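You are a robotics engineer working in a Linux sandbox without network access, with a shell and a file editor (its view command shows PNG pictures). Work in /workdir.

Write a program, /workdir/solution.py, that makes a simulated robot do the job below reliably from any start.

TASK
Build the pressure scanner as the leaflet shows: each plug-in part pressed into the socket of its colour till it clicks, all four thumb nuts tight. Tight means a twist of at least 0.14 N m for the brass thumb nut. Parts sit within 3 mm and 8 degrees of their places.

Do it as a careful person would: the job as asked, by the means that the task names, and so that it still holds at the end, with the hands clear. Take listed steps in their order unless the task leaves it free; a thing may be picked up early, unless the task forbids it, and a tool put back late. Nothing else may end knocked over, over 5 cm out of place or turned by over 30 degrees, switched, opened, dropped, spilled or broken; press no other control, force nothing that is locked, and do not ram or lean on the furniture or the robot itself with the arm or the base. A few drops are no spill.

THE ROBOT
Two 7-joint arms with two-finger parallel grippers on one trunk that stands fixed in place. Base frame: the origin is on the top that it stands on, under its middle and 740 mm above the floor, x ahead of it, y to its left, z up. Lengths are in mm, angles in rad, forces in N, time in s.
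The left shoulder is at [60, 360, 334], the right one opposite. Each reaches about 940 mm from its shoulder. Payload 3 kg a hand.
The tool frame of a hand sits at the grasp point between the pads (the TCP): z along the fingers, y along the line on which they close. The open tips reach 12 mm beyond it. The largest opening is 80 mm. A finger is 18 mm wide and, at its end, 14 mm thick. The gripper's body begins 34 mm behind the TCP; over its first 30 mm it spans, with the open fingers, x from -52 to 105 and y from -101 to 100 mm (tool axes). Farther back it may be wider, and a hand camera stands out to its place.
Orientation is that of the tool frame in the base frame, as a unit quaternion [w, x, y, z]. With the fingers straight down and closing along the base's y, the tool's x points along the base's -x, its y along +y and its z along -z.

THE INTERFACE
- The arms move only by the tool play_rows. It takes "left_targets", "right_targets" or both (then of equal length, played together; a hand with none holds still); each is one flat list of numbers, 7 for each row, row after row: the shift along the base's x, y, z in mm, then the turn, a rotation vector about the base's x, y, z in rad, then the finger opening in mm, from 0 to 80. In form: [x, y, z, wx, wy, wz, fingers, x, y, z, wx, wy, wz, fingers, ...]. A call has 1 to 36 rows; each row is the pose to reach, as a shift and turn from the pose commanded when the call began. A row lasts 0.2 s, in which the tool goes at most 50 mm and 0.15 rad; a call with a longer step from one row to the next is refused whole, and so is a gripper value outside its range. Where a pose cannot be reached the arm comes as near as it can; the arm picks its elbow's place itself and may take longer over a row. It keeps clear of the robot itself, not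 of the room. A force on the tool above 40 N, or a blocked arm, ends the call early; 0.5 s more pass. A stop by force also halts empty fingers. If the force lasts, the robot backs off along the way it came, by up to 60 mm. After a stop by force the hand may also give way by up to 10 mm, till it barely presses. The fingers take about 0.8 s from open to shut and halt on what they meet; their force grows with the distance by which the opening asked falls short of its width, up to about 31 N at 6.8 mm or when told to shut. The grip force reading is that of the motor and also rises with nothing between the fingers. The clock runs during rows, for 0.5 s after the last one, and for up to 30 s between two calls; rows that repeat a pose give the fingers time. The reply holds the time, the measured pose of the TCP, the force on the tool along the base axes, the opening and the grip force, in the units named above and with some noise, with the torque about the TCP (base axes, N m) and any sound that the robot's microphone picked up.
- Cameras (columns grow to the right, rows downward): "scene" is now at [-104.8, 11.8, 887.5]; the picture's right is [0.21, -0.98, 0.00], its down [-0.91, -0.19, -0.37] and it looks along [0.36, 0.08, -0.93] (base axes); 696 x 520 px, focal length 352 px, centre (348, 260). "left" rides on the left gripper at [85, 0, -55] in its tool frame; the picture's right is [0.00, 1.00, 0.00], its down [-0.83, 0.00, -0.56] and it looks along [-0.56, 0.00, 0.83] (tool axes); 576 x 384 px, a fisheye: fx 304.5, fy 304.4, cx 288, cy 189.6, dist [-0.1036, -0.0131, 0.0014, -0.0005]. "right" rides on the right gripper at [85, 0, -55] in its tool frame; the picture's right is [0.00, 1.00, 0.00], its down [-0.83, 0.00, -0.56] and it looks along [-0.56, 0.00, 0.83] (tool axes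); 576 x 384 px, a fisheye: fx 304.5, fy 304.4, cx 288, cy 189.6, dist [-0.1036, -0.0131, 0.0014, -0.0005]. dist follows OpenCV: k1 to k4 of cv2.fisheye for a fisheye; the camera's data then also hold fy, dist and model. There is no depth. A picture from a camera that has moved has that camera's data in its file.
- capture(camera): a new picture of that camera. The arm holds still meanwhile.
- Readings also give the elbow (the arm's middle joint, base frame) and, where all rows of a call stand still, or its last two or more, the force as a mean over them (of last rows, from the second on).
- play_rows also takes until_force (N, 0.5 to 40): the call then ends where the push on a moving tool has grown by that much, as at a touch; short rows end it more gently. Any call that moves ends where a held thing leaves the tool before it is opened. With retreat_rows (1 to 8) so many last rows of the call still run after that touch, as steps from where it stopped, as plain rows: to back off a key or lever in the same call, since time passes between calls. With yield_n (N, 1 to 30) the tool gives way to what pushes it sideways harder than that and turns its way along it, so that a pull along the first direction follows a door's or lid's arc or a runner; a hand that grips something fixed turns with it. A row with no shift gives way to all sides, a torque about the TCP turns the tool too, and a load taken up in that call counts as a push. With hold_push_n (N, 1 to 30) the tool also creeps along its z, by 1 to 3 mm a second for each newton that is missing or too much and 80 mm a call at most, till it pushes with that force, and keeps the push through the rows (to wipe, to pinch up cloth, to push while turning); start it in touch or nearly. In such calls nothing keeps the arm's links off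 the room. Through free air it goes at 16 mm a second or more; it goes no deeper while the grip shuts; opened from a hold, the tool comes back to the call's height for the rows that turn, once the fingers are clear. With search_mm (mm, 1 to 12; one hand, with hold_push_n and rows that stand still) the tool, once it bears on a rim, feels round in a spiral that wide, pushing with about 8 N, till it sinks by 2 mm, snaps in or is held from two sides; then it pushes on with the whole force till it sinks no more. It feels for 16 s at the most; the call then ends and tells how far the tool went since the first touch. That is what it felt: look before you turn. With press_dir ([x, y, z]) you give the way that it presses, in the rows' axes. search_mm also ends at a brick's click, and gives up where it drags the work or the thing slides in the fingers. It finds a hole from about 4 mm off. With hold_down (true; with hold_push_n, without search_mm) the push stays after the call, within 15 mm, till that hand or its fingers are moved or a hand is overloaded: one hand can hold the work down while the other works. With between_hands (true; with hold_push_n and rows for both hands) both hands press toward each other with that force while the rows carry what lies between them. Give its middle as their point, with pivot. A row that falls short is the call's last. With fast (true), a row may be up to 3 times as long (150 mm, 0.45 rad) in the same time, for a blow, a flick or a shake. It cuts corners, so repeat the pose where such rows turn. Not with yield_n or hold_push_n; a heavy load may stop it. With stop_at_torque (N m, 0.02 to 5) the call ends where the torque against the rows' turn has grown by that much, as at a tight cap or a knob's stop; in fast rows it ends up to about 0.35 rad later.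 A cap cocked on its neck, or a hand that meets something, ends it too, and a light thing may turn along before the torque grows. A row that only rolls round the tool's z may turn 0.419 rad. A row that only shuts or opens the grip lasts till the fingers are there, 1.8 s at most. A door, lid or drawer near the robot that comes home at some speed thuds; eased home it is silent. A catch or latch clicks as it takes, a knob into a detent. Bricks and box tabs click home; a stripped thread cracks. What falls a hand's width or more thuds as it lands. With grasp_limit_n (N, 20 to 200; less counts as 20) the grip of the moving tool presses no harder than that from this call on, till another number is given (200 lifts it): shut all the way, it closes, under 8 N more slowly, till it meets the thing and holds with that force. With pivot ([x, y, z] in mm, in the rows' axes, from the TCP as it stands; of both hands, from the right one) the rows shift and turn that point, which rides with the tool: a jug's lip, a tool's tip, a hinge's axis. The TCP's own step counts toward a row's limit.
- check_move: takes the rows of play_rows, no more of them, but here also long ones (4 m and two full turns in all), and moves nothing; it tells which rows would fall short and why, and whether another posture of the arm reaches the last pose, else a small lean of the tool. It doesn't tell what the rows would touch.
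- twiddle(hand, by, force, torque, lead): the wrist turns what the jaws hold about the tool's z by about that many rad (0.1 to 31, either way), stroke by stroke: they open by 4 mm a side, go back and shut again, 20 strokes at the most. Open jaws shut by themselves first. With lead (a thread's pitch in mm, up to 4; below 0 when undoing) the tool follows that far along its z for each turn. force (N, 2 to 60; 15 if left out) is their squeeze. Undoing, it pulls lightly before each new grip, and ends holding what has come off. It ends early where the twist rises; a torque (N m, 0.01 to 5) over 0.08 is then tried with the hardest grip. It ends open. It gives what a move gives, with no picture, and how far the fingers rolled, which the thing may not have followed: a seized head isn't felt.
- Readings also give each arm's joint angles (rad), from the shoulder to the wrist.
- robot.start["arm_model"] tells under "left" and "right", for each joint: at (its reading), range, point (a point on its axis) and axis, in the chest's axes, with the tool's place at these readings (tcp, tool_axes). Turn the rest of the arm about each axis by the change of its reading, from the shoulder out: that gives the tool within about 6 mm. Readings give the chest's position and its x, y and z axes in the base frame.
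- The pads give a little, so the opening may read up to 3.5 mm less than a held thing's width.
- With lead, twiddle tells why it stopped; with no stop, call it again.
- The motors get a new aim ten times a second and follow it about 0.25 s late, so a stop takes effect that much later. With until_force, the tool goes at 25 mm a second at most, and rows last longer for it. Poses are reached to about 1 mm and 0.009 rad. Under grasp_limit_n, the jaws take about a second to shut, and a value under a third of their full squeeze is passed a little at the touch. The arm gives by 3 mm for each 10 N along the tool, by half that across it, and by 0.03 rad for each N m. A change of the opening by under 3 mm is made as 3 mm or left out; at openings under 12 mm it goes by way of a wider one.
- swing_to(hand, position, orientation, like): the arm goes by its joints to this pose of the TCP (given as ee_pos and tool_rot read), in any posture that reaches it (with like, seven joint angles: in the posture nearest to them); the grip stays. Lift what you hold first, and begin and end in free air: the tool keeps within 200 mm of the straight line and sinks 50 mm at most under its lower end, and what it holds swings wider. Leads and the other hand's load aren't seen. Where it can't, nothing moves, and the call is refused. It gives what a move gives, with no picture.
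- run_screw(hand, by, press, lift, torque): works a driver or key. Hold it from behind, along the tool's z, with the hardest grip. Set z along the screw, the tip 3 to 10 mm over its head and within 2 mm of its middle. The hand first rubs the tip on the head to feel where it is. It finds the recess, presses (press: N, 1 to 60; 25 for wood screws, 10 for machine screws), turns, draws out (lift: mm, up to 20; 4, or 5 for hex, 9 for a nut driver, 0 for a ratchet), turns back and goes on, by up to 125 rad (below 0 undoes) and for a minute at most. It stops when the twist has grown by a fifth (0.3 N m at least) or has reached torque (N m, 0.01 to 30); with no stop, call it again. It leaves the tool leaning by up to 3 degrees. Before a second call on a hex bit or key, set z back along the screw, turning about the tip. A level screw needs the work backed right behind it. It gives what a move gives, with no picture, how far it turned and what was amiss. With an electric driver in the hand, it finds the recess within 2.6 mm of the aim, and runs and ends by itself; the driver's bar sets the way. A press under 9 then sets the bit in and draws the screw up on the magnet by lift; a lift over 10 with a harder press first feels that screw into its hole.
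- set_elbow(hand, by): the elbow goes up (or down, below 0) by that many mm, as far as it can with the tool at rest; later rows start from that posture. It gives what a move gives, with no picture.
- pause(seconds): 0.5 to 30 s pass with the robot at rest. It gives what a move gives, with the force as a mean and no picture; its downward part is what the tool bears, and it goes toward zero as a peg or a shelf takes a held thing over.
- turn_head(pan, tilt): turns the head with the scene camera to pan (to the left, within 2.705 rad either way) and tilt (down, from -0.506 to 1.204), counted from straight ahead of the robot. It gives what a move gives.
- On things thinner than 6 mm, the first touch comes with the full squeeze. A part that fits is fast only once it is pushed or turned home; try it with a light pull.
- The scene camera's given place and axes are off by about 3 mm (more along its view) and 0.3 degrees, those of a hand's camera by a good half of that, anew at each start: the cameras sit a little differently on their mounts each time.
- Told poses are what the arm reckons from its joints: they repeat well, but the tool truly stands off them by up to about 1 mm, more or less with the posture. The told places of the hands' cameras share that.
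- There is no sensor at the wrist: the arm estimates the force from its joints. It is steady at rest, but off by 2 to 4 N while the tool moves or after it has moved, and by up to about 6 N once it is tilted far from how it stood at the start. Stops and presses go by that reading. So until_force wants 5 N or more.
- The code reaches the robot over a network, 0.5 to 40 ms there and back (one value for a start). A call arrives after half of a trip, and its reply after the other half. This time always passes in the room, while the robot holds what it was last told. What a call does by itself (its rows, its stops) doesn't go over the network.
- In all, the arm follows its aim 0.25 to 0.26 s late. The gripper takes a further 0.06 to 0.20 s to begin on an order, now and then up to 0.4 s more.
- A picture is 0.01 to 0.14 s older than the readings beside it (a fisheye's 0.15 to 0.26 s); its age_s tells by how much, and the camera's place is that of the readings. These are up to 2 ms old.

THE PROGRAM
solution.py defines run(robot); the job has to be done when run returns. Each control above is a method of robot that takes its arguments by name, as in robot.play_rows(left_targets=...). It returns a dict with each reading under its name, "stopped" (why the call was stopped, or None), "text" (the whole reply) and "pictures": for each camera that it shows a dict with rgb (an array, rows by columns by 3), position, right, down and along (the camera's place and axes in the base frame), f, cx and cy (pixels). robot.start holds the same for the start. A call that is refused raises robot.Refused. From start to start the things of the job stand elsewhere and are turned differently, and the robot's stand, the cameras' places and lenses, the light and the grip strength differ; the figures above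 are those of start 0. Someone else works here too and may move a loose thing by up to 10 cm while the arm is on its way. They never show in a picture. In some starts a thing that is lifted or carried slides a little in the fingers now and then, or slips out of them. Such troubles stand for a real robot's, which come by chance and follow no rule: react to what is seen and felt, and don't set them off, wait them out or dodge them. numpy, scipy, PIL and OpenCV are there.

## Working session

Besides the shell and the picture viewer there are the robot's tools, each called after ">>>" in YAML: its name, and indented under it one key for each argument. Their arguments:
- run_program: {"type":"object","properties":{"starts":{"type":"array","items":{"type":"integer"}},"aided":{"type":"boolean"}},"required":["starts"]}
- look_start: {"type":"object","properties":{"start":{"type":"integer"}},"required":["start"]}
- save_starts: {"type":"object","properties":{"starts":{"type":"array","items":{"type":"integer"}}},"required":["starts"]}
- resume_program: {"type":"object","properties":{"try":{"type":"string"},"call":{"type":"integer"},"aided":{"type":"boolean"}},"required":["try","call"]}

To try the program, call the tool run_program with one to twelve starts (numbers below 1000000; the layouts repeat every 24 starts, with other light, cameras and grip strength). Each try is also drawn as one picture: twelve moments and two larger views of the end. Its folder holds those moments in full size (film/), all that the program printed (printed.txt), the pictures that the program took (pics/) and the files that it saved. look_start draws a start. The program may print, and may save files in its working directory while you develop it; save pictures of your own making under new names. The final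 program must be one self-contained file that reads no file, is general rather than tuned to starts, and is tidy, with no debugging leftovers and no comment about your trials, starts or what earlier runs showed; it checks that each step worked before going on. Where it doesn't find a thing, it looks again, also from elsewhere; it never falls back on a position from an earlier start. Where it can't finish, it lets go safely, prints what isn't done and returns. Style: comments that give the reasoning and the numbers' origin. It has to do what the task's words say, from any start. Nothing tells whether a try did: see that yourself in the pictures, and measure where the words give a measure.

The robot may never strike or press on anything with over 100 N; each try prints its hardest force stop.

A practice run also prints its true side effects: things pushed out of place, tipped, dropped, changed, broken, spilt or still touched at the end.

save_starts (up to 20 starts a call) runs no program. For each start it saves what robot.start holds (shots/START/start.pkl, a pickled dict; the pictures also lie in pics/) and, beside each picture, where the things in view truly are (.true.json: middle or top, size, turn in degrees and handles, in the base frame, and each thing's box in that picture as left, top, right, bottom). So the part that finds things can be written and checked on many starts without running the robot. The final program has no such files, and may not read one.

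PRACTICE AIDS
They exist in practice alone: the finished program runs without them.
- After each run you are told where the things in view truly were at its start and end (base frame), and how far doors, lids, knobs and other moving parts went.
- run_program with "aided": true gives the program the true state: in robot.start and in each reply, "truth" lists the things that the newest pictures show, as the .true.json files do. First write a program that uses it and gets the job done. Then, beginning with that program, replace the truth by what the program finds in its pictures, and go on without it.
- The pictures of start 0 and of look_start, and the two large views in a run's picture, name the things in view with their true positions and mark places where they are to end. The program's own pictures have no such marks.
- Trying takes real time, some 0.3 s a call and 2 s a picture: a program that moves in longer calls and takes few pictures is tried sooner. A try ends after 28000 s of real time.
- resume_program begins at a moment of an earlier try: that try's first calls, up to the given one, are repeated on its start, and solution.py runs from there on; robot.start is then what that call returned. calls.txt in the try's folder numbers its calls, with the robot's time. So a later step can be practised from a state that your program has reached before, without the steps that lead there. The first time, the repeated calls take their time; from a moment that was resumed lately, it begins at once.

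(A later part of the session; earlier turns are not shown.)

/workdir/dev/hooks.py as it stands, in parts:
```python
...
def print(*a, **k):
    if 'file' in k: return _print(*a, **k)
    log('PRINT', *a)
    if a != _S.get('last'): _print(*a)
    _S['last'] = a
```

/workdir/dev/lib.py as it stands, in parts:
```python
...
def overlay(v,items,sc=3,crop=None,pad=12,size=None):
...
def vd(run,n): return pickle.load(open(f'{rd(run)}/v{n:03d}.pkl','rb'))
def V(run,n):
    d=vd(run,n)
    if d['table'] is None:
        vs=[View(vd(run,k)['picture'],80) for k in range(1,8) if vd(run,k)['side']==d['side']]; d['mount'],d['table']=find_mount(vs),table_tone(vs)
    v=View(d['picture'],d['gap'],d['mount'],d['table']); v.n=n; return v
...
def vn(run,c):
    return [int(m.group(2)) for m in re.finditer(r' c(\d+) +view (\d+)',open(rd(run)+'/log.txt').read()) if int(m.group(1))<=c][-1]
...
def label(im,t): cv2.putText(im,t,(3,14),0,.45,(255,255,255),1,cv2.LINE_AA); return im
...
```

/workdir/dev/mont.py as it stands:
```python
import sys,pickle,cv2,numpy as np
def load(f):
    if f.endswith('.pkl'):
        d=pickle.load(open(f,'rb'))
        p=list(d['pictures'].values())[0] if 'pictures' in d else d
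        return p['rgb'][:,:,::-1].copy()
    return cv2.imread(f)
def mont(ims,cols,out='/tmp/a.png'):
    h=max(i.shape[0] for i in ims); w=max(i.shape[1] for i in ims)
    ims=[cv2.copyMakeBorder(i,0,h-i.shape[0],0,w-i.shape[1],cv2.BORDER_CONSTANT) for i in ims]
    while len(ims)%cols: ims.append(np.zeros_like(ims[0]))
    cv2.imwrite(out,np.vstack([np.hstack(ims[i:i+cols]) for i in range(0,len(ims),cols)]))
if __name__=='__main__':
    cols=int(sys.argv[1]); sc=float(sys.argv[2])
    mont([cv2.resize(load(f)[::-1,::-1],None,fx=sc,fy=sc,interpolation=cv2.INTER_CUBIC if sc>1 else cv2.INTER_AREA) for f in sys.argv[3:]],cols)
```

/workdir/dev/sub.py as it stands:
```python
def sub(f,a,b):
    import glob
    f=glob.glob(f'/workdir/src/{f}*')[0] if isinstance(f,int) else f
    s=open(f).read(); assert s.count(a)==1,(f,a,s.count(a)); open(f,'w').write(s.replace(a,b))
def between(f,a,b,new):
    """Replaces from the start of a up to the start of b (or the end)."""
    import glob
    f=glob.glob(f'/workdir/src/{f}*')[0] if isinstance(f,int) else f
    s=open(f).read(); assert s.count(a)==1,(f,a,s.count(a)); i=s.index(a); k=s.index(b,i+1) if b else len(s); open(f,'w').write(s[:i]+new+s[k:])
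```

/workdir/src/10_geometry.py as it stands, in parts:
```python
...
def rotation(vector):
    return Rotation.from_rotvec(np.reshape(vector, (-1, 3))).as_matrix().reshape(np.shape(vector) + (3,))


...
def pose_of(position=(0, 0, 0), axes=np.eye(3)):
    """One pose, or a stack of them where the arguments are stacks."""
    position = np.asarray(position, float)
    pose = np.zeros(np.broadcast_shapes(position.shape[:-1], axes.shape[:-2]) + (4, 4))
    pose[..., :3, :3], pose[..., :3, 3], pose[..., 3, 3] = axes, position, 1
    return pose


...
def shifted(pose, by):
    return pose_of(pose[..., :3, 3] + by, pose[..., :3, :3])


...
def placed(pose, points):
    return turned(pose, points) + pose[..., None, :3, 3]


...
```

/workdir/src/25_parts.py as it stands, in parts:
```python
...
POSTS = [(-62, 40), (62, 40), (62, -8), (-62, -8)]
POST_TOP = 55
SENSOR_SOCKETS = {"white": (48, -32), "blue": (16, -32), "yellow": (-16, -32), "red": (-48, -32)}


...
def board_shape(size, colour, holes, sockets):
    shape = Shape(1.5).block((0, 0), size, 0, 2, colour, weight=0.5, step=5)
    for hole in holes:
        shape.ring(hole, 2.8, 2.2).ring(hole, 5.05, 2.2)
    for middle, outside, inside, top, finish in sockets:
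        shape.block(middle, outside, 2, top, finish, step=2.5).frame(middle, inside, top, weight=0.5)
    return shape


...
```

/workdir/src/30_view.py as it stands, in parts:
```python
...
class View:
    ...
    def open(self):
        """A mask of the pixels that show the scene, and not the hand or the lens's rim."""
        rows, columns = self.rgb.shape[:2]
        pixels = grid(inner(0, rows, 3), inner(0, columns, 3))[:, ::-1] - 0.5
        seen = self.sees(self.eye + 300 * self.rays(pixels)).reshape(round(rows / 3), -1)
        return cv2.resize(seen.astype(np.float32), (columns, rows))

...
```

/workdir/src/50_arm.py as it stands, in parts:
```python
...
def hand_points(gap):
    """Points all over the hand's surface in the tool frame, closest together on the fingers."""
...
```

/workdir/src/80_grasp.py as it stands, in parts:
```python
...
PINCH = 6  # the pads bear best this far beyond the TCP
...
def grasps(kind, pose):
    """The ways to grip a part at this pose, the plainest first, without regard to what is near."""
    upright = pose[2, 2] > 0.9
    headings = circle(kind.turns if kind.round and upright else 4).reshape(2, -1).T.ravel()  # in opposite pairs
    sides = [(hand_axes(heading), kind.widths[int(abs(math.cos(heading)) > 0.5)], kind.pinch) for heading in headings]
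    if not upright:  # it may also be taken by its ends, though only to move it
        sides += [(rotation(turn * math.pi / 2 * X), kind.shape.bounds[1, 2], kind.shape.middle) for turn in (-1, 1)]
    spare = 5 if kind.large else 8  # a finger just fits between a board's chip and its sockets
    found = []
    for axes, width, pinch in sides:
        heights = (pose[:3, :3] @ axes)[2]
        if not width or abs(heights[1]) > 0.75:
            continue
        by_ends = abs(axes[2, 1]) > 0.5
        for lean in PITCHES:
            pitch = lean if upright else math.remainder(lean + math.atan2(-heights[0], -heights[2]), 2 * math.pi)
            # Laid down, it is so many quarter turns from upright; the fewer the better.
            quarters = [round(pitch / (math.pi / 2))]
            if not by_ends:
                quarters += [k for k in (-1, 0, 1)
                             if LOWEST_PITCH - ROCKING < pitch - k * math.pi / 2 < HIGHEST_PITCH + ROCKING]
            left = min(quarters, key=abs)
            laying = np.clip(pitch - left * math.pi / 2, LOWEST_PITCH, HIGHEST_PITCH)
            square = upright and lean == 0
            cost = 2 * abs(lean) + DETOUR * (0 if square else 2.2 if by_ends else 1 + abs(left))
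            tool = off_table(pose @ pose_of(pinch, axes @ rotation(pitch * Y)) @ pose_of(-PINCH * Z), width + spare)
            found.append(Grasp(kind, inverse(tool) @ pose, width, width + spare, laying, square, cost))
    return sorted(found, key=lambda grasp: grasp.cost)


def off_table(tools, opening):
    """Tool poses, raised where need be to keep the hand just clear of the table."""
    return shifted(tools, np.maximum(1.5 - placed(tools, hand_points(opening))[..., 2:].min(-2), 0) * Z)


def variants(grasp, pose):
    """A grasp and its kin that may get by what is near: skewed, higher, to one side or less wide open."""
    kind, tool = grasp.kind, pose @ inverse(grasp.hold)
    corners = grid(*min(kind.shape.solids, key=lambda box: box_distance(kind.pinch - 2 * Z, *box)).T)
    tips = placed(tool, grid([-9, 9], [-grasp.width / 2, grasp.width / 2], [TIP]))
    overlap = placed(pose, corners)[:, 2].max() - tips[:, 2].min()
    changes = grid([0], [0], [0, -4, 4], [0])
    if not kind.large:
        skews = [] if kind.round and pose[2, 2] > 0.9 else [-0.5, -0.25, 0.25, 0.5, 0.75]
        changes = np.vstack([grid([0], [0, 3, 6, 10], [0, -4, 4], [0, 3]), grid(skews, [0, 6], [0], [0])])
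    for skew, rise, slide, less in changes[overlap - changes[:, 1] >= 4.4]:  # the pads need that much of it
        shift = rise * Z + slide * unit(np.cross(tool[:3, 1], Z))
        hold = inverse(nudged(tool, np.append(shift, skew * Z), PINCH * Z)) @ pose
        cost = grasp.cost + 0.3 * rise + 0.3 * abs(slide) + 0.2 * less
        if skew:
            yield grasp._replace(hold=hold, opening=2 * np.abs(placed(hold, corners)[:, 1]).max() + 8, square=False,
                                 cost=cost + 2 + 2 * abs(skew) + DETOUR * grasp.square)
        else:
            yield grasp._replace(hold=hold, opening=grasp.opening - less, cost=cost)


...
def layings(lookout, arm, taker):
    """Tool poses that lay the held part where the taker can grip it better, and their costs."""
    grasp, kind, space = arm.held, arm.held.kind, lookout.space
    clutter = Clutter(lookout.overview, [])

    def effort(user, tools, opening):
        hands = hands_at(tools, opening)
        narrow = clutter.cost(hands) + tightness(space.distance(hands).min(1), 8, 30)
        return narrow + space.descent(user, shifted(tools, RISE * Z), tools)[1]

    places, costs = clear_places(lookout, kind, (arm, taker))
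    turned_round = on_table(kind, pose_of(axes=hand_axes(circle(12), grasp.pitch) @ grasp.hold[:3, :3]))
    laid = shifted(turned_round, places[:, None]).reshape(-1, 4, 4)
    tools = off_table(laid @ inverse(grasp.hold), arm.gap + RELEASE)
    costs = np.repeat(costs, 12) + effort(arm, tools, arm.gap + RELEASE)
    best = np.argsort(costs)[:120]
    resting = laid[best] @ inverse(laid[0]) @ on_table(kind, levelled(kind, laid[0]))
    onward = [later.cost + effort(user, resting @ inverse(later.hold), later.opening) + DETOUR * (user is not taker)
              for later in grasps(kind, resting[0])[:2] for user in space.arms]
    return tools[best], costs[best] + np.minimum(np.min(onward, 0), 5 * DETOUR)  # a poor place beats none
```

View /tmp/a.png

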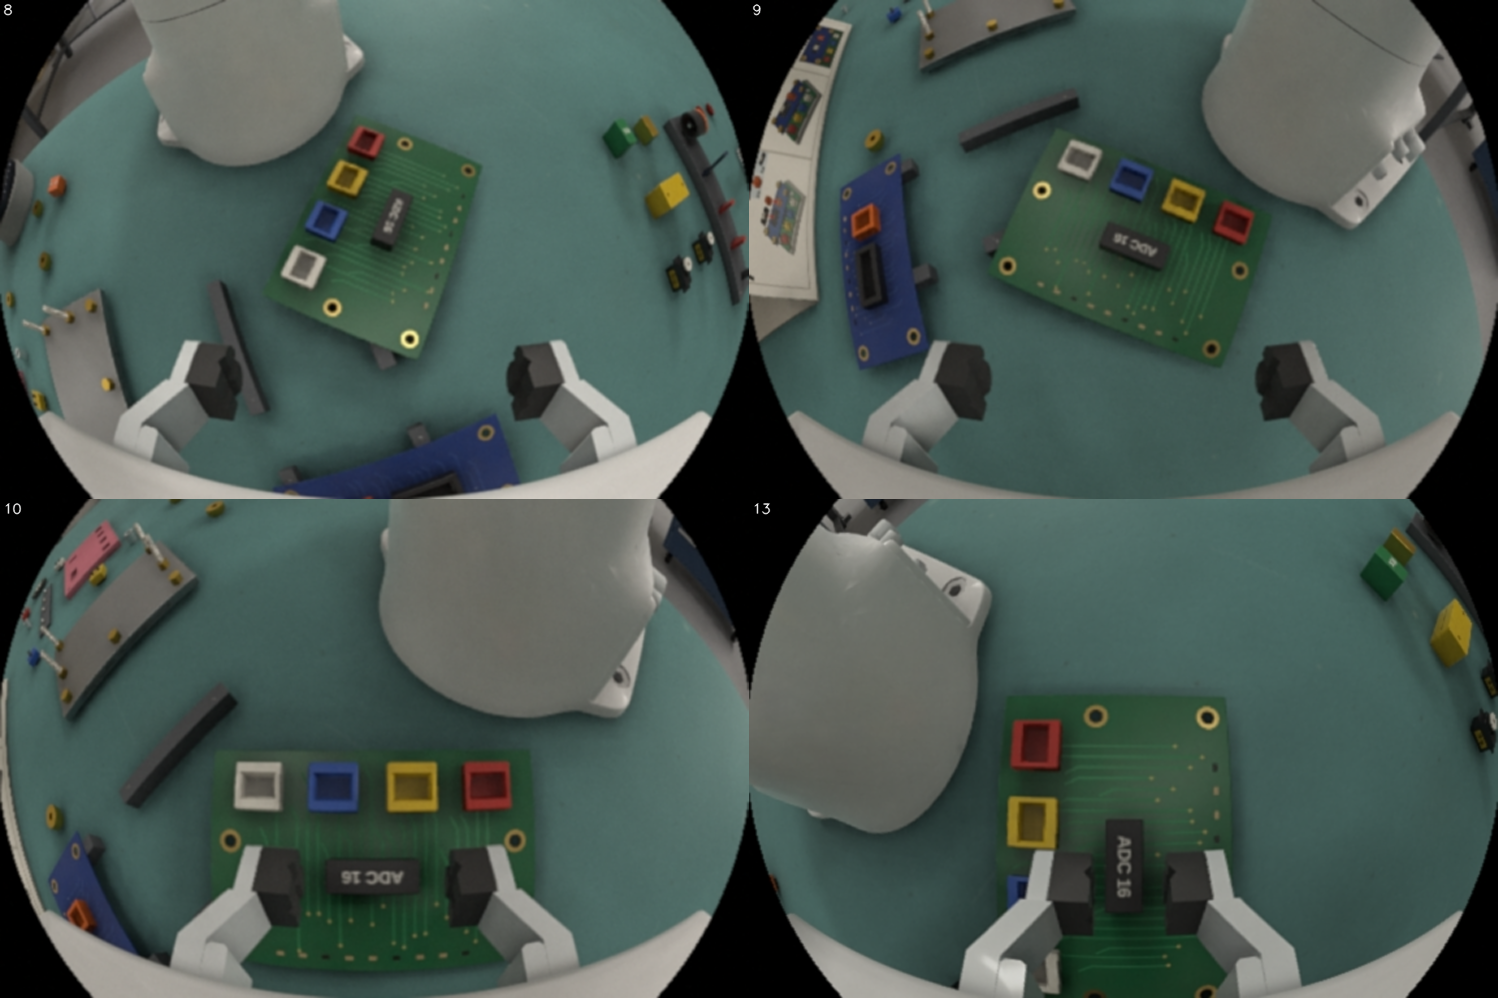

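```bash
cd /workdir && python3 - <<'E'
exec(open('dev/sub.py').read())
sub(80,'''            tool = off_table(pose @ pose_of(pinch, axes @ rotation(pitch * Y)) @ pose_of(-PINCH * Z), width + spare)
''','''            tool = pose_of(pinch, axes @ rotation(pitch * Y)) @ pose_of(-PINCH * Z)
            if kind.large:
                tool = kept_above(BOARD_THICKNESS, tool, width + spare)
            tool = kept_above(0, pose @ tool, width + spare)
''')
between(80,'def off_table(','def variants','''def kept_above(level, tools, opening):
    """Tool poses, raised where need be to keep the whole hand just above a level."""
    lowest = placed(tools, hand_points(opening))[..., 2:].min(-2)
    return shifted(tools, np.maximum(level + 1.5 - lowest, 0) * Z)


''')
sub(80,'off_table(laid @','kept_above(0, laid @')
sub(25,'POST_TOP = 55\n','POST_TOP = 55\nBOARD_THICKNESS = 2\n')
sub(25,'size, 0, 2, colour','size, 0, BOARD_THICKNESS, colour')
sub(25,'outside, 2, top','outside, BOARD_THICKNESS, top')
E
grep -n off_table src/* dev/*.py | cut -c1-100; ls -la --time-style=full-iso runs/039_*/log.txt runs/039_*/film.png; ls runs/039_start22 | head;  dev/lg 039_3 | cut -c1-170 | head -120
```

```text
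-rw-r--r-- 1 agent agent 1331933 1970-01-01 00:00:00.000000000 +0000 runs/039_start15/film.png
-rw-r--r-- 1 agent agent   81452 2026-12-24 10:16:11.467043382 +0000 runs/039_start15/log.txt
-rw-r--r-- 1 agent agent 1367452 1970-01-01 00:00:00.000000000 +0000 runs/039_start17/film.png
-rw-r--r-- 1 agent agent   20734 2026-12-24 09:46:51.600575404 +0000 runs/039_start17/log.txt
-rw-r--r-- 1 agent agent 1328440 1970-01-01 00:00:00.000000000 +0000 runs/039_start21/film.png
-rw-r--r-- 1 agent agent   68503 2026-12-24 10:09:30.732100424 +0000 runs/039_start21/log.txt
-rw-r--r-- 1 agent agent  100651 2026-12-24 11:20:40.284812812 +0000 runs/039_start22/log.txt
-rw-r--r-- 1 agent agent 1387642 1970-01-01 00:00:00.000000000 +0000 runs/039_start3/film.png
-rw-r--r-- 1 agent agent  114475 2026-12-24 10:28:18.517465919 +0000 runs/039_start3/log.txt
-rw-r--r-- 1 agent agent 1430078 1970-01-01 00:00:00.000000000 +0000 runs/039_start9/film.png
-rw-r--r-- 1 agent agent   79372 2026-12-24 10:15:09.471290149 +0000 runs/039_start9/log.txt
log.txt
pics
printed.txt
solution.py
state.pkl
v001.pkl
v002.pkl
v003.pkl
v004.pkl
v005.pkl
c20 fit base [3, 4, 6] q0.43 e0.56 c0.76 [299.5 -75.3 0. ] yaw -159 tilt 0.1 ERR [-0.5 -0.3 -1. ] tilt 0
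c20 fit sensor board [7, 6, 4] q0.32 e0.48 c0.65 [141.1 126.1 10.2] yaw -116 tilt 0.1 ERR [2.1 -1.9 2.6] tilt 9
c20 fit logger board [6, 5, 7] q0.34 e0.53 c0.64 [423.6 212.5 5.7] yaw 9 tilt 10.9 ERR [0.6 -2.3 -2.4] tilt 10
c20 STEP 0 sensor board (0, 0, 21)
c25 fit sensor board [8, 9] q0.39 e0.68 c0.57 [139.3 128.4 9.2] yaw -115 tilt 9.2 ERR [-0.7 0.9 1.5] tilt 9
c25 GRASP right cost 0.0 square True lay 0.00 open 41.0 [140.7 127.8 25.2] yaw -25 tilt 170.8 room [24.9]
c28 hover f0.53 e0.71 c0.49 [-0.2 -0.1 -0.1] ERR [-0.9 0.8 1.4] tilt 9
c32 grip 35.3 35.4 f0.46 e0.60 c0.54 [1. 0.2 0.3]
c33 !! call Refused it found no way there; nothing moved
c34 !! call Refused it found no way there; nothing moved
c37 hold f0.52 e0.67 c0.54 [-0.5 -0.4 0.3] -0 | slid f0.54 e0.70 c0.55 [-0.6 -0.2 0.5] 0 TRUE [-0.7 -0.4 0.5] tilt 0
c37 work f0.55 e0.60 c0.83 [299.4 -74. 0. ] yaw -159 tilt 0.1 ERR [-0.7 1. -1. ] tilt 0
c39 hold f0.52 e0.68 c0.54 [-0.5 -0.4 0.3] -0 | slid f0.54 e0.71 c0.54 [-0.6 -0.2 0.5] -0 TRUE [-0.8 -0.5 1.3] tilt 1
c39 insert at [300.6 -76.6 36.5] yaw -69 tilt 180.0
c41 . play_ r [300.4 -76.1 71.6] F [-0.9 -1.2 3.6] gap 35.3 {'until_force': 8} STOP touch
c42 . play_ r [299.2 -76.8 66.5] F [0.8 -1. -0.6] gap 35.3 {'hold_push_n': 8, 'search_mm': 4} STOP it sank and bears again, or is held from two sides
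c42 !! insert Setback the sensor board did not go home
c43 STEP 0 sensor board (0, 0, 21)
c45 hold f0.38 e0.49 c0.53 [-0.6 1.1 -0. ] 0 | slid f0.54 e0.70 c0.55 [-0.7 -0.2 0.2] 0 TRUE [-0.2 -0. 0.6] tilt 1
c45 !! see_hold Setback the sensor board has shifted in the fingers
c45 STEP 0 sensor board (0, 0, 21)
c45 !! call Refused it found no way there; nothing moved
c45 !! call Refused it found no way there; nothing moved
c50 hold f0.56 e0.72 c0.57 [-0.2 -0.1 -0. ] -0 | slid f0.57 e0.72 c0.58 [-0.2 -0.1 -0.1] -0 TRUE [0.9 -0.4 0.9] tilt 1
c52 . play_ r [421.9 -533.1 17.4] F [0.2 -1.3 1.3] gap 35.3 uf STOP touch
c59 fit sensor board [16, 17] q0.51 e0.70 c0.73 [419.4 -528.8 0. ] yaw -150 tilt 0.1 ERR [-0.6 1.2 -0.6] tilt 0
c59 GRASP right cost 0.0 square True lay 0.00 open 41.0 [421.4 -532.2 15.5] yaw -60 tilt 179.9 room [76.6]
c62 hover f0.50 e0.66 c0.51 [-0.1 0. 0.2] ERR [-0.7 1.3 -0.3] tilt 0
c66 grip 35.3 35.3 f0.56 e0.71 c0.57 [1.2 -0.1 -0.3]
c68 !! call Refused it found no way there; nothing moved
c71 hold f0.56 e0.72 c0.54 [0.1 0. -0.1] 0 | slid f0.56 e0.72 c0.54 [0.1 0. -0.1] 0 TRUE [0.1 0.4 1.1] tilt 0
c71 work f0.56 e0.61 c0.84 [299.3 -74.2 0.2] yaw -159 tilt 0.0 ERR [-0.7 0.8 -0.8] tilt 0
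c73 hold f0.54 e0.72 c0.50 [0.1 0.1 -0.1] 0 | slid f0.54 e0.72 c0.50 [0.1 0. -0.1] 0 TRUE [1.1 0.1 1.1] tilt 1
c73 insert at [300.1 -76.4 36. ] yaw -69 tilt 180.0
c75 . play_ r [300.1 -76.3 36.8] F [0.3 -1.6 -0.4] gap 35.3 {'until_force': 8} STOP touch
c76 INSERTED off [0.1 0.1 0.6]
c79 seated f0.52 e0.64 c0.62 [0.2 -0.4 0.9] yaw -0 tilt 0.2
c79 DONE sensor board
c79 STEP 1 white sensor (48, -32, 24.3)
c86 fit white sensor [23, 24] q0.55 e0.66 c0.83 [72. -124.5 -0. ] yaw 33 tilt 0.0 ERR [1. -1.5 0.2] tilt 0
c86 GRASP left cost 0.0 square True lay 0.00 open 26.0 [72. -124.5 19.5] yaw -57 tilt 180.0 room [16.7]
c89 hover f0.50 e0.55 c0.81 [-0.1 -0.8 -0. ] ERR [1. -2.3 0.2] tilt 0
c93 grip 17.1 34.8 f0.36 e0.51 c0.42 [-1.3 0.1 0. ]
c97 hold f0.35 e0.56 c0.25 [-0.3 -0. 0. ] -2 | slid f0.41 e0.62 c0.33 [-0. -0. -0.4] -4 TRUE [-1. -0.7 0. ] tilt 0
c97 work f0.44 e0.56 c0.58 [299. -75.1 -0.3] yaw -159 tilt 0.1 ERR [-1. -0.1 -1.3] tilt 0
c98 insert at [243.1 -63.4 43.8] yaw -69 tilt 180.0
c101 . play_ l [243.5 -63.8 44.5] F [2.2 -1. 2.3] gap 17.1 {'until_force': 28} STOP touch HEARD snap
c102 INSERTED off [0.4 -0.4 0.7]
c105 seated f0.53 e0.56 c0.89 [0.4 0. -1.2] yaw 0 tilt 0.9
c105 DONE white sensor
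c105 STEP 2 blue sensor (16, -32, 24.3)
c113 fit blue sensor [30, 31] q0.29 e0.44 c0.66 [413.8 -379.4 0. ] yaw -159 tilt 0.0 ERR [-1.2 1.6 0.3] tilt 0
c113 GRASP right cost 2.1 square True lay 0.00 open 26.0 [417.5 -378. 22.5] yaw -159 tilt 180.0 room [43.1]
c116 hover f0.32 e0.37 c0.71 [0.5 -0.5 0. ] ERR [-0.9 1. 0.3] tilt 0
c120 grip 17.1 35.1 f0.43 e0.50 c0.70 [-1.1 -0. 0. ]
c123 hold f0.45 e0.52 c0.71 [-0.1 -0.1 0. ] -1 | slid f0.49 e0.55 c0.78 [-0.3 -0.1 0.7] 2 TRUE [0.8 -0.6 0.7] tilt 0
c123 work f0.47 e0.52 c0.81 [298.6 -73.8 0.6] yaw -159 tilt 0.1 ERR [-1.4 1.2 -0.4] tilt 0
c124 insert at [275.3 -48.4 46.5] yaw -159 tilt 180.0
c126 . play_ r [276. -48. 47.8] F [0.7 -1.2 2.4] gap 17.1 {'until_force': 12} STOP touch
c127 . play_ r [276.1 -48. 46.8] F [-4.4 -6.2 17.2] gap 17.1 {'until_force': 28} STOP touch HEARD snap
c128 INSERTED off [0.7 0.4 0.4]
c131 seated f0.50 e0.55 c0.82 [0.3 -0.6 0.8] yaw -1 tilt 1.3
c131 DONE blue sensor
c131 STEP 3 yellow sensor (-16, -32, 24.3)
c137 fit yellow sensor [36, 37] q0.41 e0.65 c0.63 [161.3 -221.3 -0. ] yaw -4 tilt 0.0 ERR [0.3 -1.3 0.2] tilt 0
c137 GRASP left cost 6.4 square False lay 0.22 open 26.0 [161.4 -220. 19.3] yaw -94 tilt 167.4 room [15.9]
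c138 !! call Refused it found no way there; nothing moved
c139 !! pick Setback the arm was stopped on its way
c139 STEP 3 yellow sensor (-16, -32, 24.3)
c143 fit yellow sensor [38, 39] q0.41 e0.66 c0.62 [161. -221. 0.] yaw -4 tilt 0.0 ERR [0. -1. 0.3] tilt 0
c143 GRASP left cost 6.8 square False lay -0.40 open 26.0 [161.2 -218.7 19. ] yaw 86 tilt 157.1 room [18.2]
c146 hover f0.40 e0.48 c0.65 [0.3 -0.1 0. ] ERR [0.2 -1.1 0.3] tilt 0
c150 grip 17.1 35.5 f0.40 e0.52 c0.52 [-1. -0. 1.2]
c154 . swing l [439.9 142.9 107.7] F [0.1 -0.6 0.7] gap 0.0 STOP stopped (left hand): the held thing left the tool HEARD thud
c154 !! lay_down Setback the load fell on the way
c154 STEP 3 yellow sensor (-16, -32, 24.3)
c160 fit yellow sensor [42, 43] q0.31 e0.59 c0.53 [454. 166.4 1.1] yaw 92 tilt 45.4 ERR [-0.2 -2.2 -1.3] tilt 45
c160 GRASP left cost 8.1 square False lay 0.79 open 26.0 [459.7 166.7 19.5] yaw 2 tilt 179.6 room [61.8]
c164 hover f0.58 e0.68 c0.71 [-0.9 1.2 -0. ] ERR [-1.2 -1.1 -1.3] tilt 45
c169 grip 17.1 35.1 f0.41 e0.50 c0.65 [-0.8 -0.2 0. ]
c173 hold f0.62 e0.69 c0.80 [1.4 -0.1 -0. ] -0 | slid f0.66 e0.69 c0.90 [0.4 0. 0.4] -5 TRUE [3.1 0.3 -0.1] tilt 3
c175 . play_ l [570.3 391. 17.8] F [1.3 -0.7 1.9] gap 17.1 uf STOP touch
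c182 fit yellow sensor [47, 48] q0.47 e0.65 c0.72 [569.8 400.1 -0. ] yaw 0 tilt 0.0 ERR [-0.2 0.1 0.2] tilt 0
c182 GRASP left cost 0.6 square True lay 0.00 open 23.0 [569.8 400.1 19.5] yaw -180 tilt 180.0 room [100.9]
c185 hover f0.46 e0.54 c0.71 [-0.1 -0.9 0. ] ERR [-0.2 -0.7 0.2] tilt 0
c189 grip 17.1 34.9 f0.42 e0.47 c0.78 [-0.9 -0.1 0. ]
c191 . swing l [546.5 315.5 82.9] F [-0.9 -1.1 -0.1] gap 0.0 STOP stopped (left hand): the held thing left the tool
c191 !! line_up Setback the load fell on the way
c191 STEP 3 yellow sensor (-16, -32, 24.3)
c197 fit yellow sensor [52, 53] q0.46 e0.65 c0.70 [563.6 359.8 0. ] yaw -9 tilt 0.0 ERR [-0.4 -1.2 0.3] tilt 0
c197 GRASP left cost 0.0 square True lay 0.00 open 26.0 [563.6 359.8 19.5] yaw 171 tilt 180.0 room [98.9]
c200 hover f0.47 e0.56 c0.68 [-0.2 0.2 -0. ] ERR [-0.5 -1.1 0.2] tilt 0
c204 grip 17.1 34.5 f0.43 e0.49 c0.76 [-0.9 -0. 0. ]
c206 . swing l [391.9 121.9 109.6] F [0.8 -1.1 0.6] gap 0.0 STOP stopped (left hand): the held thing left the tool HEARD thud
c206 !! line_up Setback the load fell on the way
c206 STEP 3 yellow sensor (-16, -32, 24.3)
c210 fit yellow sensor [56, 57] q0.47 e0.70 c0.67 [391.7 119.1 -0. ] yaw -85 tilt 0.0 ERR [-0.3 -0.9 0.2] tilt 0
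c210 GRASP left cost 8.5 square False lay 0.00 open 29.65096676778101 [391.7 119.1 19.5] yaw -161 tilt 180.0 room [72.6]
c213 hover f0.42 e0.51 c0.67 [0.6 -0.5 -0. ] ERR [0.1 -1.4 0.2] tilt 0
c215 . play_ l [392.7 118.5 26.8] F [-0.8 -1.9 1.1] gap 30.1 uf STOP touch
c216 !! pick Setback the fingers did not get down round the yellow sensor
c217 STEP 3 yellow sensor (-16, -32, 24.3)
c221 fit yellow sensor [59, 60] q0.47 e0.69 c0.68 [392.3 119.7 -0. ] yaw 95 tilt 0.0 ERR [0.3 -0.3 0.2] tilt 0
c221 GRASP right cost 7.3 square False lay 0.65 open 26.0 [392. 123.3 18.3] yaw -85 tilt 142.8 room [61.6]
c226 hover f0.59 e0.70 c0.70 [-0. 2.2 0. ] ERR [0.3 1.8 0.3] tilt 0
c230 grip 17.1 35.3 f0.50 e0.66 c0.53 [1.3 -0.3 -0.5]
c236 hold f0.41 e0.49 c0.67 [-0.2 -0. -0. ] 1 | slid f0.42 e0.48 c0.77 [-0.1 -0. 1. ] -7 TRUE [-2.5 -0.6 3.2] tilt 1
c238 . play_ r [454.9 -529.7 20. ] F [1. -0.1 4.2] gap 17.1 uf STOP touch
c245 fit yellow sensor [64, 65] q0.49 e0.67 c0.74 [450.3 -528.5 0. ] yaw 179 tilt 0.0 ERR [0.3 0.5 0.3] tilt 0
c245 GRASP right cost 0.0 square True lay 0.00 open 26.0 [450.3 -528.5 19.5] yaw 179 tilt 180.0 room [76.8]
c248 hover f0.49 e0.56 c0.74 [0.3 0. 0. ] ERR [0.7 0.5 0.3] tilt 0
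c252 grip 17.1 35.0 f0.46 e0.51 c0.78 [-1.4 0. 0. ]
c256 hold f0.51 e0.56 c0.81 [-0.1 -0.2 0. ] -1 | slid f0.56 e0.61 c0.84 [-0.4 -0.1 0.6] 1 TRUE [0.4 -1.4 -0.1] tilt 0
c256 work f0.45 e0.52 c0.75 [298.3 -73.1 0.7] yaw -159 tilt 0.1 ERR [-1.8 1.9 -0.3] tilt 0
c257 insert at [301.1 -37.8 43.8] yaw -159 tilt 180.0
c259 . play_ r [301.7 -38.1 46.9] F [2.8 -2.2 -1.1] gap 17.1 {'until_force': 12} STOP touch
c260 . play_ r [301.9 -38. 44. ] F [3.9 -1.1 -0.1] gap 17.1 {'until_force': 28} STOP touch HEARD snap
c261 INSERTED off [0.8 -0.2 0.2]
c264 seated f0.55 e0.59 c0.85 [0.1 -0.4 0.1] yaw -1 tilt 1.3
c264 DONE yellow sensor
```

```bash
cd /workdir && cat runs/039_start22/printed.txt | tail -20; ls -la --time-style=full-iso runs/039_start22/v*.pkl | awk 'NR%8==1{print $7,$9}' | cut -c1-8,30- | tr '\n' ' '; dev/lg 039_22 -g '!!|DONE|END' | cut -c1-150; tail -25 runs/039_start22/log.txt | cut -c1-200
```

```text
Trying again: the sensor board slipped out of the fingers.
Trying again: the logger board has shifted in the fingers.
Trying again: the thumb nut slipped out of the fingers.
Trying again: the load fell on the way.
Trying again: there is no room for the hand.
09:40:31tart22/v001.pkl 09:41:27tart22/v009.pkl 09:42:42tart22/v017.pkl 09:43:54tart22/v025.pkl 09:45:19tart22/v033.pkl 09:47:06tart22/v041.pkl 09:48:05tart22/v049.pkl 09:49:28tart22/v057.pkl 09:51:18tart22/v065.pkl 09:52:18tart22/v073.pkl 09:53:23tart22/v081.pkl 09:54:45tart22/v089.pkl 09:56:02tart22/v097.pkl 09:59:35tart22/v105.pkl 10:03:52tart22/v113.pkl 10:08:01tart22/v121.pkl 10:09:08tart22/v129.pkl 10:10:36tart22/v137.pkl 10:15:21tart22/v145.pkl 10:16:16tart22/v153.pkl 10:17:32tart22/v161.pkl 10:18:12tart22/v169.pkl 10:19:31tart22/v177.pkl 10:20:32tart22/v185.pkl 10:21:28tart22/v193.pkl 10:26:47tart22/v201.pkl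 10:31:56tart22/v209.pkl c44 !! insert Setback the sensor board slipped out of the fingers
c68 DONE sensor board
c101 DONE white sensor
c117 !! call Refused it found no way there; nothing moved
c151 DONE blue sensor
c174 DONE yellow sensor
c226 DONE red sensor
c248 DONE spacer
c272 DONE spacer
c295 DONE spacer
c318 DONE spacer
c325 !! call Refused it found no way there; nothing moved
c336 !! see_hold Setback the logger board has shifted in the fingers
c369 DONE logger board
c449 DONE thumb nut
c535 DONE thumb nut
c614 DONE thumb nut
c631 !! pick Setback the thumb nut slipped out of the fingers
c737 DONE thumb nut
c779 !! line_up Setback the load fell on the way
c804 DONE terminal block
c942 !! install Cramped there is no room for the hand
c954 !! install Cramped there is no room for the hand
c960 !! install Cramped there is no room for the hand
c960 !! install Cramped there is no room for the hand
c960 !! install Cramped there is no room for the hand
1829.6 c952   view 209 right [-204.7 -215.1  196.4]
1833.2 c953    . swing r [-300.  -132.2   93.1] F [ 2.3 -1.  -1.3] gap 24.4   
1833.2 c954   view 210 right [-239.3  -69.6  146.9]
1833.2 c954   fit controller [209, 210] q0.01 e0.06 c0.09 [-331.3 -162.7   61.1] yaw 135 tilt 56.5 ERR [-634.6 -103.    54.5] tilt 14
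1833.2 c954   fit controller [209, 210] q0.00 e0.01 c0.03 [-374.6 -124.4   56.2] yaw -1 tilt 54.7 ERR [-676.5  -67.3   49.8] tilt 14
1833.2 c954 !! install Cramped there is no room for the hand
1833.2 c954 PRINT Trying again: there is no room for the hand.
1833.2 c954 STEP 15 controller (-16, 16, 49.3)
1866.4 c955    . swing r [-198.2 -381.4  166.8] F [-0.3  0.1 -0.3] gap 24.4   
1866.4 c956   view 211 right [-187.4 -388.4  267.7]
1868.7 c957    . swing r [-214.5 -355.9   96. ] F [-1.1 -1.6 -0.9] gap 24.4   
1868.7 c958   view 212 right [-201.7 -358.4  197.1]
1870.9 c959    . swing r [-306.9 -322.5   76.6] F [-0.3 -1.5 -0.9] gap 24.4   
1870.9 c960   view 213 right [-294.  -325.1  178. ]
1870.9 c960   fit controller [212, 213] q0.00 e0.03 c-0.04 [-315.7 -320.3   21.1] yaw 71 tilt 5.9 ERR [-622.9 -265.5   18.1] tilt 14
1870.9 c960   fit controller [212, 213] q0.00 e0.03 c-1.00 [-282.3 -294.8   19.9] yaw 73 tilt 90.0 ERR [-583.1 -243.2    8.9] tilt 14
1870.9 c960 !! install Cramped there is no room for the hand
1870.9 c960 PRINT Trying again: there is no room for the hand.
1870.9 c960 STEP 15 controller (-16, 16, 49.3)
1870.9 c960 !! install Cramped there is no room for the hand
1870.9 c960 PRINT Trying again: there is no room for the hand.
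1870.9 c960 STEP 15 controller (-16, 16, 49.3)
1870.9 c960 !! install Cramped there is no room for the hand
1870.9 c960 PRINT Trying again: there is no room for the hand.
1870.9 c960 STEP 15 controller (-16, 16, 49.3)
```

```bash
cd /workdir && dev/lg 039_22 804 945 | cut -c1-150 | head -50; python3 - <<'E'
exec(open('dev/lib.py').read())
for n in (3,4,100,130,150,160):
    d=vd('039_22',n); print(n,d['done'],[(t['name'],t['centre'],t['tilt'],t['yaw']) for t in d['truth'] if 'contr' in t['name'] or 'base' in t['name']])
n0=vn('039_22',804); print(n0)
ims=[]
for n in (3,n0+1,n0+2,n0+3,n0+4,n0+5):
    v=V('039_22',n); ims.append(label(overlay(v,[],sc=1.1),str(n)))
mont(ims,2)
E
```

```text
c804 seated f0.70 e0.71 c0.98 [-0.3 0. 1.5] yaw 0 tilt 1.0
c804 DONE terminal block
c804 STEP 15 controller (-16, 16, 49.3)
c810 fit controller [156, 157] q0.00 e0.11 c-0.49 [681.1 -493.7 38.1] yaw 13 tilt 42.1 ERR [378.4 -439.6 33. ] tilt 14
c810 fit controller [156, 157] q0.00 e0.06 c-0.57 [635.4 -543.5 11. ] yaw 5 tilt 45.2 ERR [332.5 -486.1 5.6] tilt 14
c819 fit controller [159, 160] q0.00 e0.19 c-0.53 [249.7 43.5 18.9] yaw 110 tilt 56.1 ERR [-59.8 105. 12.4] tilt 14
c819 fit controller [159, 160] q0.00 e0.28 c-0.07 [287.7 105.5 56.6] yaw 94 tilt 34.9 ERR [-21.6 164.9 52.2] tilt 14
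c826 fit controller [162, 163] q0.00 e0.05 c-0.21 [-160.6 724.3 54.6] yaw 29 tilt 38.3 ERR [-466.2 775. 49.9] tilt 14
c826 fit controller [162, 163] q0.00 e0.04 c-0.08 [-199.7 690.2 66.5] yaw 57 tilt 38.9 ERR [-503.8 742.1 61.8] tilt 14
c845 fit base [170, 169, 168] q0.35 e0.65 c0.54 [271.2 105.9 -0.1] yaw -84 tilt 0.2 ERR [2.1 1.9 6.8] tilt 0
c863 fit controller [174, 175] q0.01 e0.04 c0.23 [612.9 -752. 55.7] yaw -70 tilt 5.8 ERR [305.7 -696.7 52.7] tilt 14
c863 fit controller [174, 175] q0.10 e0.44 c0.22 [624.3 -799.9 6.9] yaw 89 tilt 48.3 ERR [322.2 -745.7 1.2] tilt 14
c871 fit controller [176, 177] q0.10 e0.20 c0.50 [279. 124.3 45.6] yaw 59 tilt 83.2 ERR [-21.1 180.2 35.6] tilt 14
c871 fit controller [176, 177] q0.00 e0.19 c-0.33 [251. 61.2 28.8] yaw -121 tilt 56.2 ERR [-59.4 110. 22.2] tilt 14
c877 fit controller [178, 179] q0.00 e0.13 c-0.34 [296.9 -195.9 19.9] yaw -133 tilt 90.0 ERR [-11.7 -148.8 8.9] tilt 14
c877 fit controller [178, 179] q0.00 e0.15 c-0.16 [295.6 -144.1 1.4] yaw 89 tilt 12.1 ERR [-10.9 -89.9 -1.7] tilt 14
c899 fit base [186, 187, 183] q0.36 e0.65 c0.55 [271.9 104.4 -0. ] yaw -84 tilt 0.4 ERR [2.7 0.5 6.8] tilt 0
c905 fit controller [189, 190] q0.00 e0.09 c-0.56 [-178.6 706.6 19.9] yaw 51 tilt 90.0 ERR [-478.6 762.6 8.9] tilt 14
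c905 fit controller [189, 190] q0.00 e0.07 c-1.00 [-153.7 619.3 70.6] yaw -75 tilt 78.0 ERR [-456.7 668.3 61.3] tilt 14
c911 fit controller [192, 193] q0.07 e0.07 c0.91 [-206.2 650.4 6. ] yaw -54 tilt 52.2 ERR [-518.6 700.9 -0.1] tilt 14
c911 fit controller [192, 193] q0.00 e0.05 c-0.42 [-166.2 543.4 32.9] yaw 74 tilt 43.4 ERR [-473.9 603.9 27.7] tilt 14
c918 fit controller [195, 196] q0.00 e0.04 c-0.12 [-360.7 -422.3 62.2] yaw 31 tilt 54.1 ERR [-665.9 -373.1 55.9] tilt 14
c918 fit controller [195, 196] q0.00 e0.01 c0.10 [-335. -400.8 65.3] yaw 86 tilt 54.8 ERR [-636.5 -345.8 58.9] tilt 14
c927 fit controller [198, 199] q0.01 e0.05 c0.11 [-404.8 -12.7 71.9] yaw 23 tilt 45.6 ERR [-711.8 36.7 66.5] tilt 14
c933 fit controller [201, 202] q0.00 e0.04 c-0.12 [-359.4 89.1 61.9] yaw 41 tilt 51.0 ERR [-663.5 139.2 55.9] tilt 14
c933 fit controller [201, 202] q0.00 e0.07 c-0.03 [-404.8 37.5 66.1] yaw -5 tilt 49.9 ERR [-707.2 90.1 60.3] tilt 14
c942 fit controller [203, 204] q0.00 e0.02 c-0.01 [-197.6 -137.1 49.8] yaw -61 tilt 40.3 ERR [-501.4 -85.1 44.9] tilt 14
c942 fit controller [203, 204] q0.00 e0.04 c-0.20 [-210.3 -158.5 -0. ] yaw 48 tilt 0.0 ERR [-518.3 -103.5 -3. ] tilt 14
c942 !! install Cramped there is no room for the hand
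c942 STEP 15 controller (-16, 16, 49.3)
3 0 [('scanner base', [266.0, 104.0, 28.0], 0, -83.0), ('controller module', [308.0, -55.0, 11.0], 14, 55.0)]
4 0 [('scanner base', [266.0, 104.0, 28.0], 0, -83.0), ('controller module', [308.0, -55.0, 11.0], 14, 55.0)]
100 10 [('scanner base', [268.0, 102.0, 28.0], 0, -83.0), ('controller module', [308.0, -55.0, 11.0], 14, 55.0)]
130 13 [('scanner base', [269.0, 102.0, 28.0], 0, -83.0), ('controller module', [308.0, -55.0, 11.0], 14, 55.0)]
150 14 [('scanner base', [269.0, 104.0, 28.0], 0, -84.0), ('controller module', [308.0, -55.0, 11.0], 14, 55.0)]
160 15 [('scanner base', [269.0, 104.0, 28.0], 0, -84.0), ('controller module', [308.0, -55.0, 11.0], 14, 55.0)]
155
```

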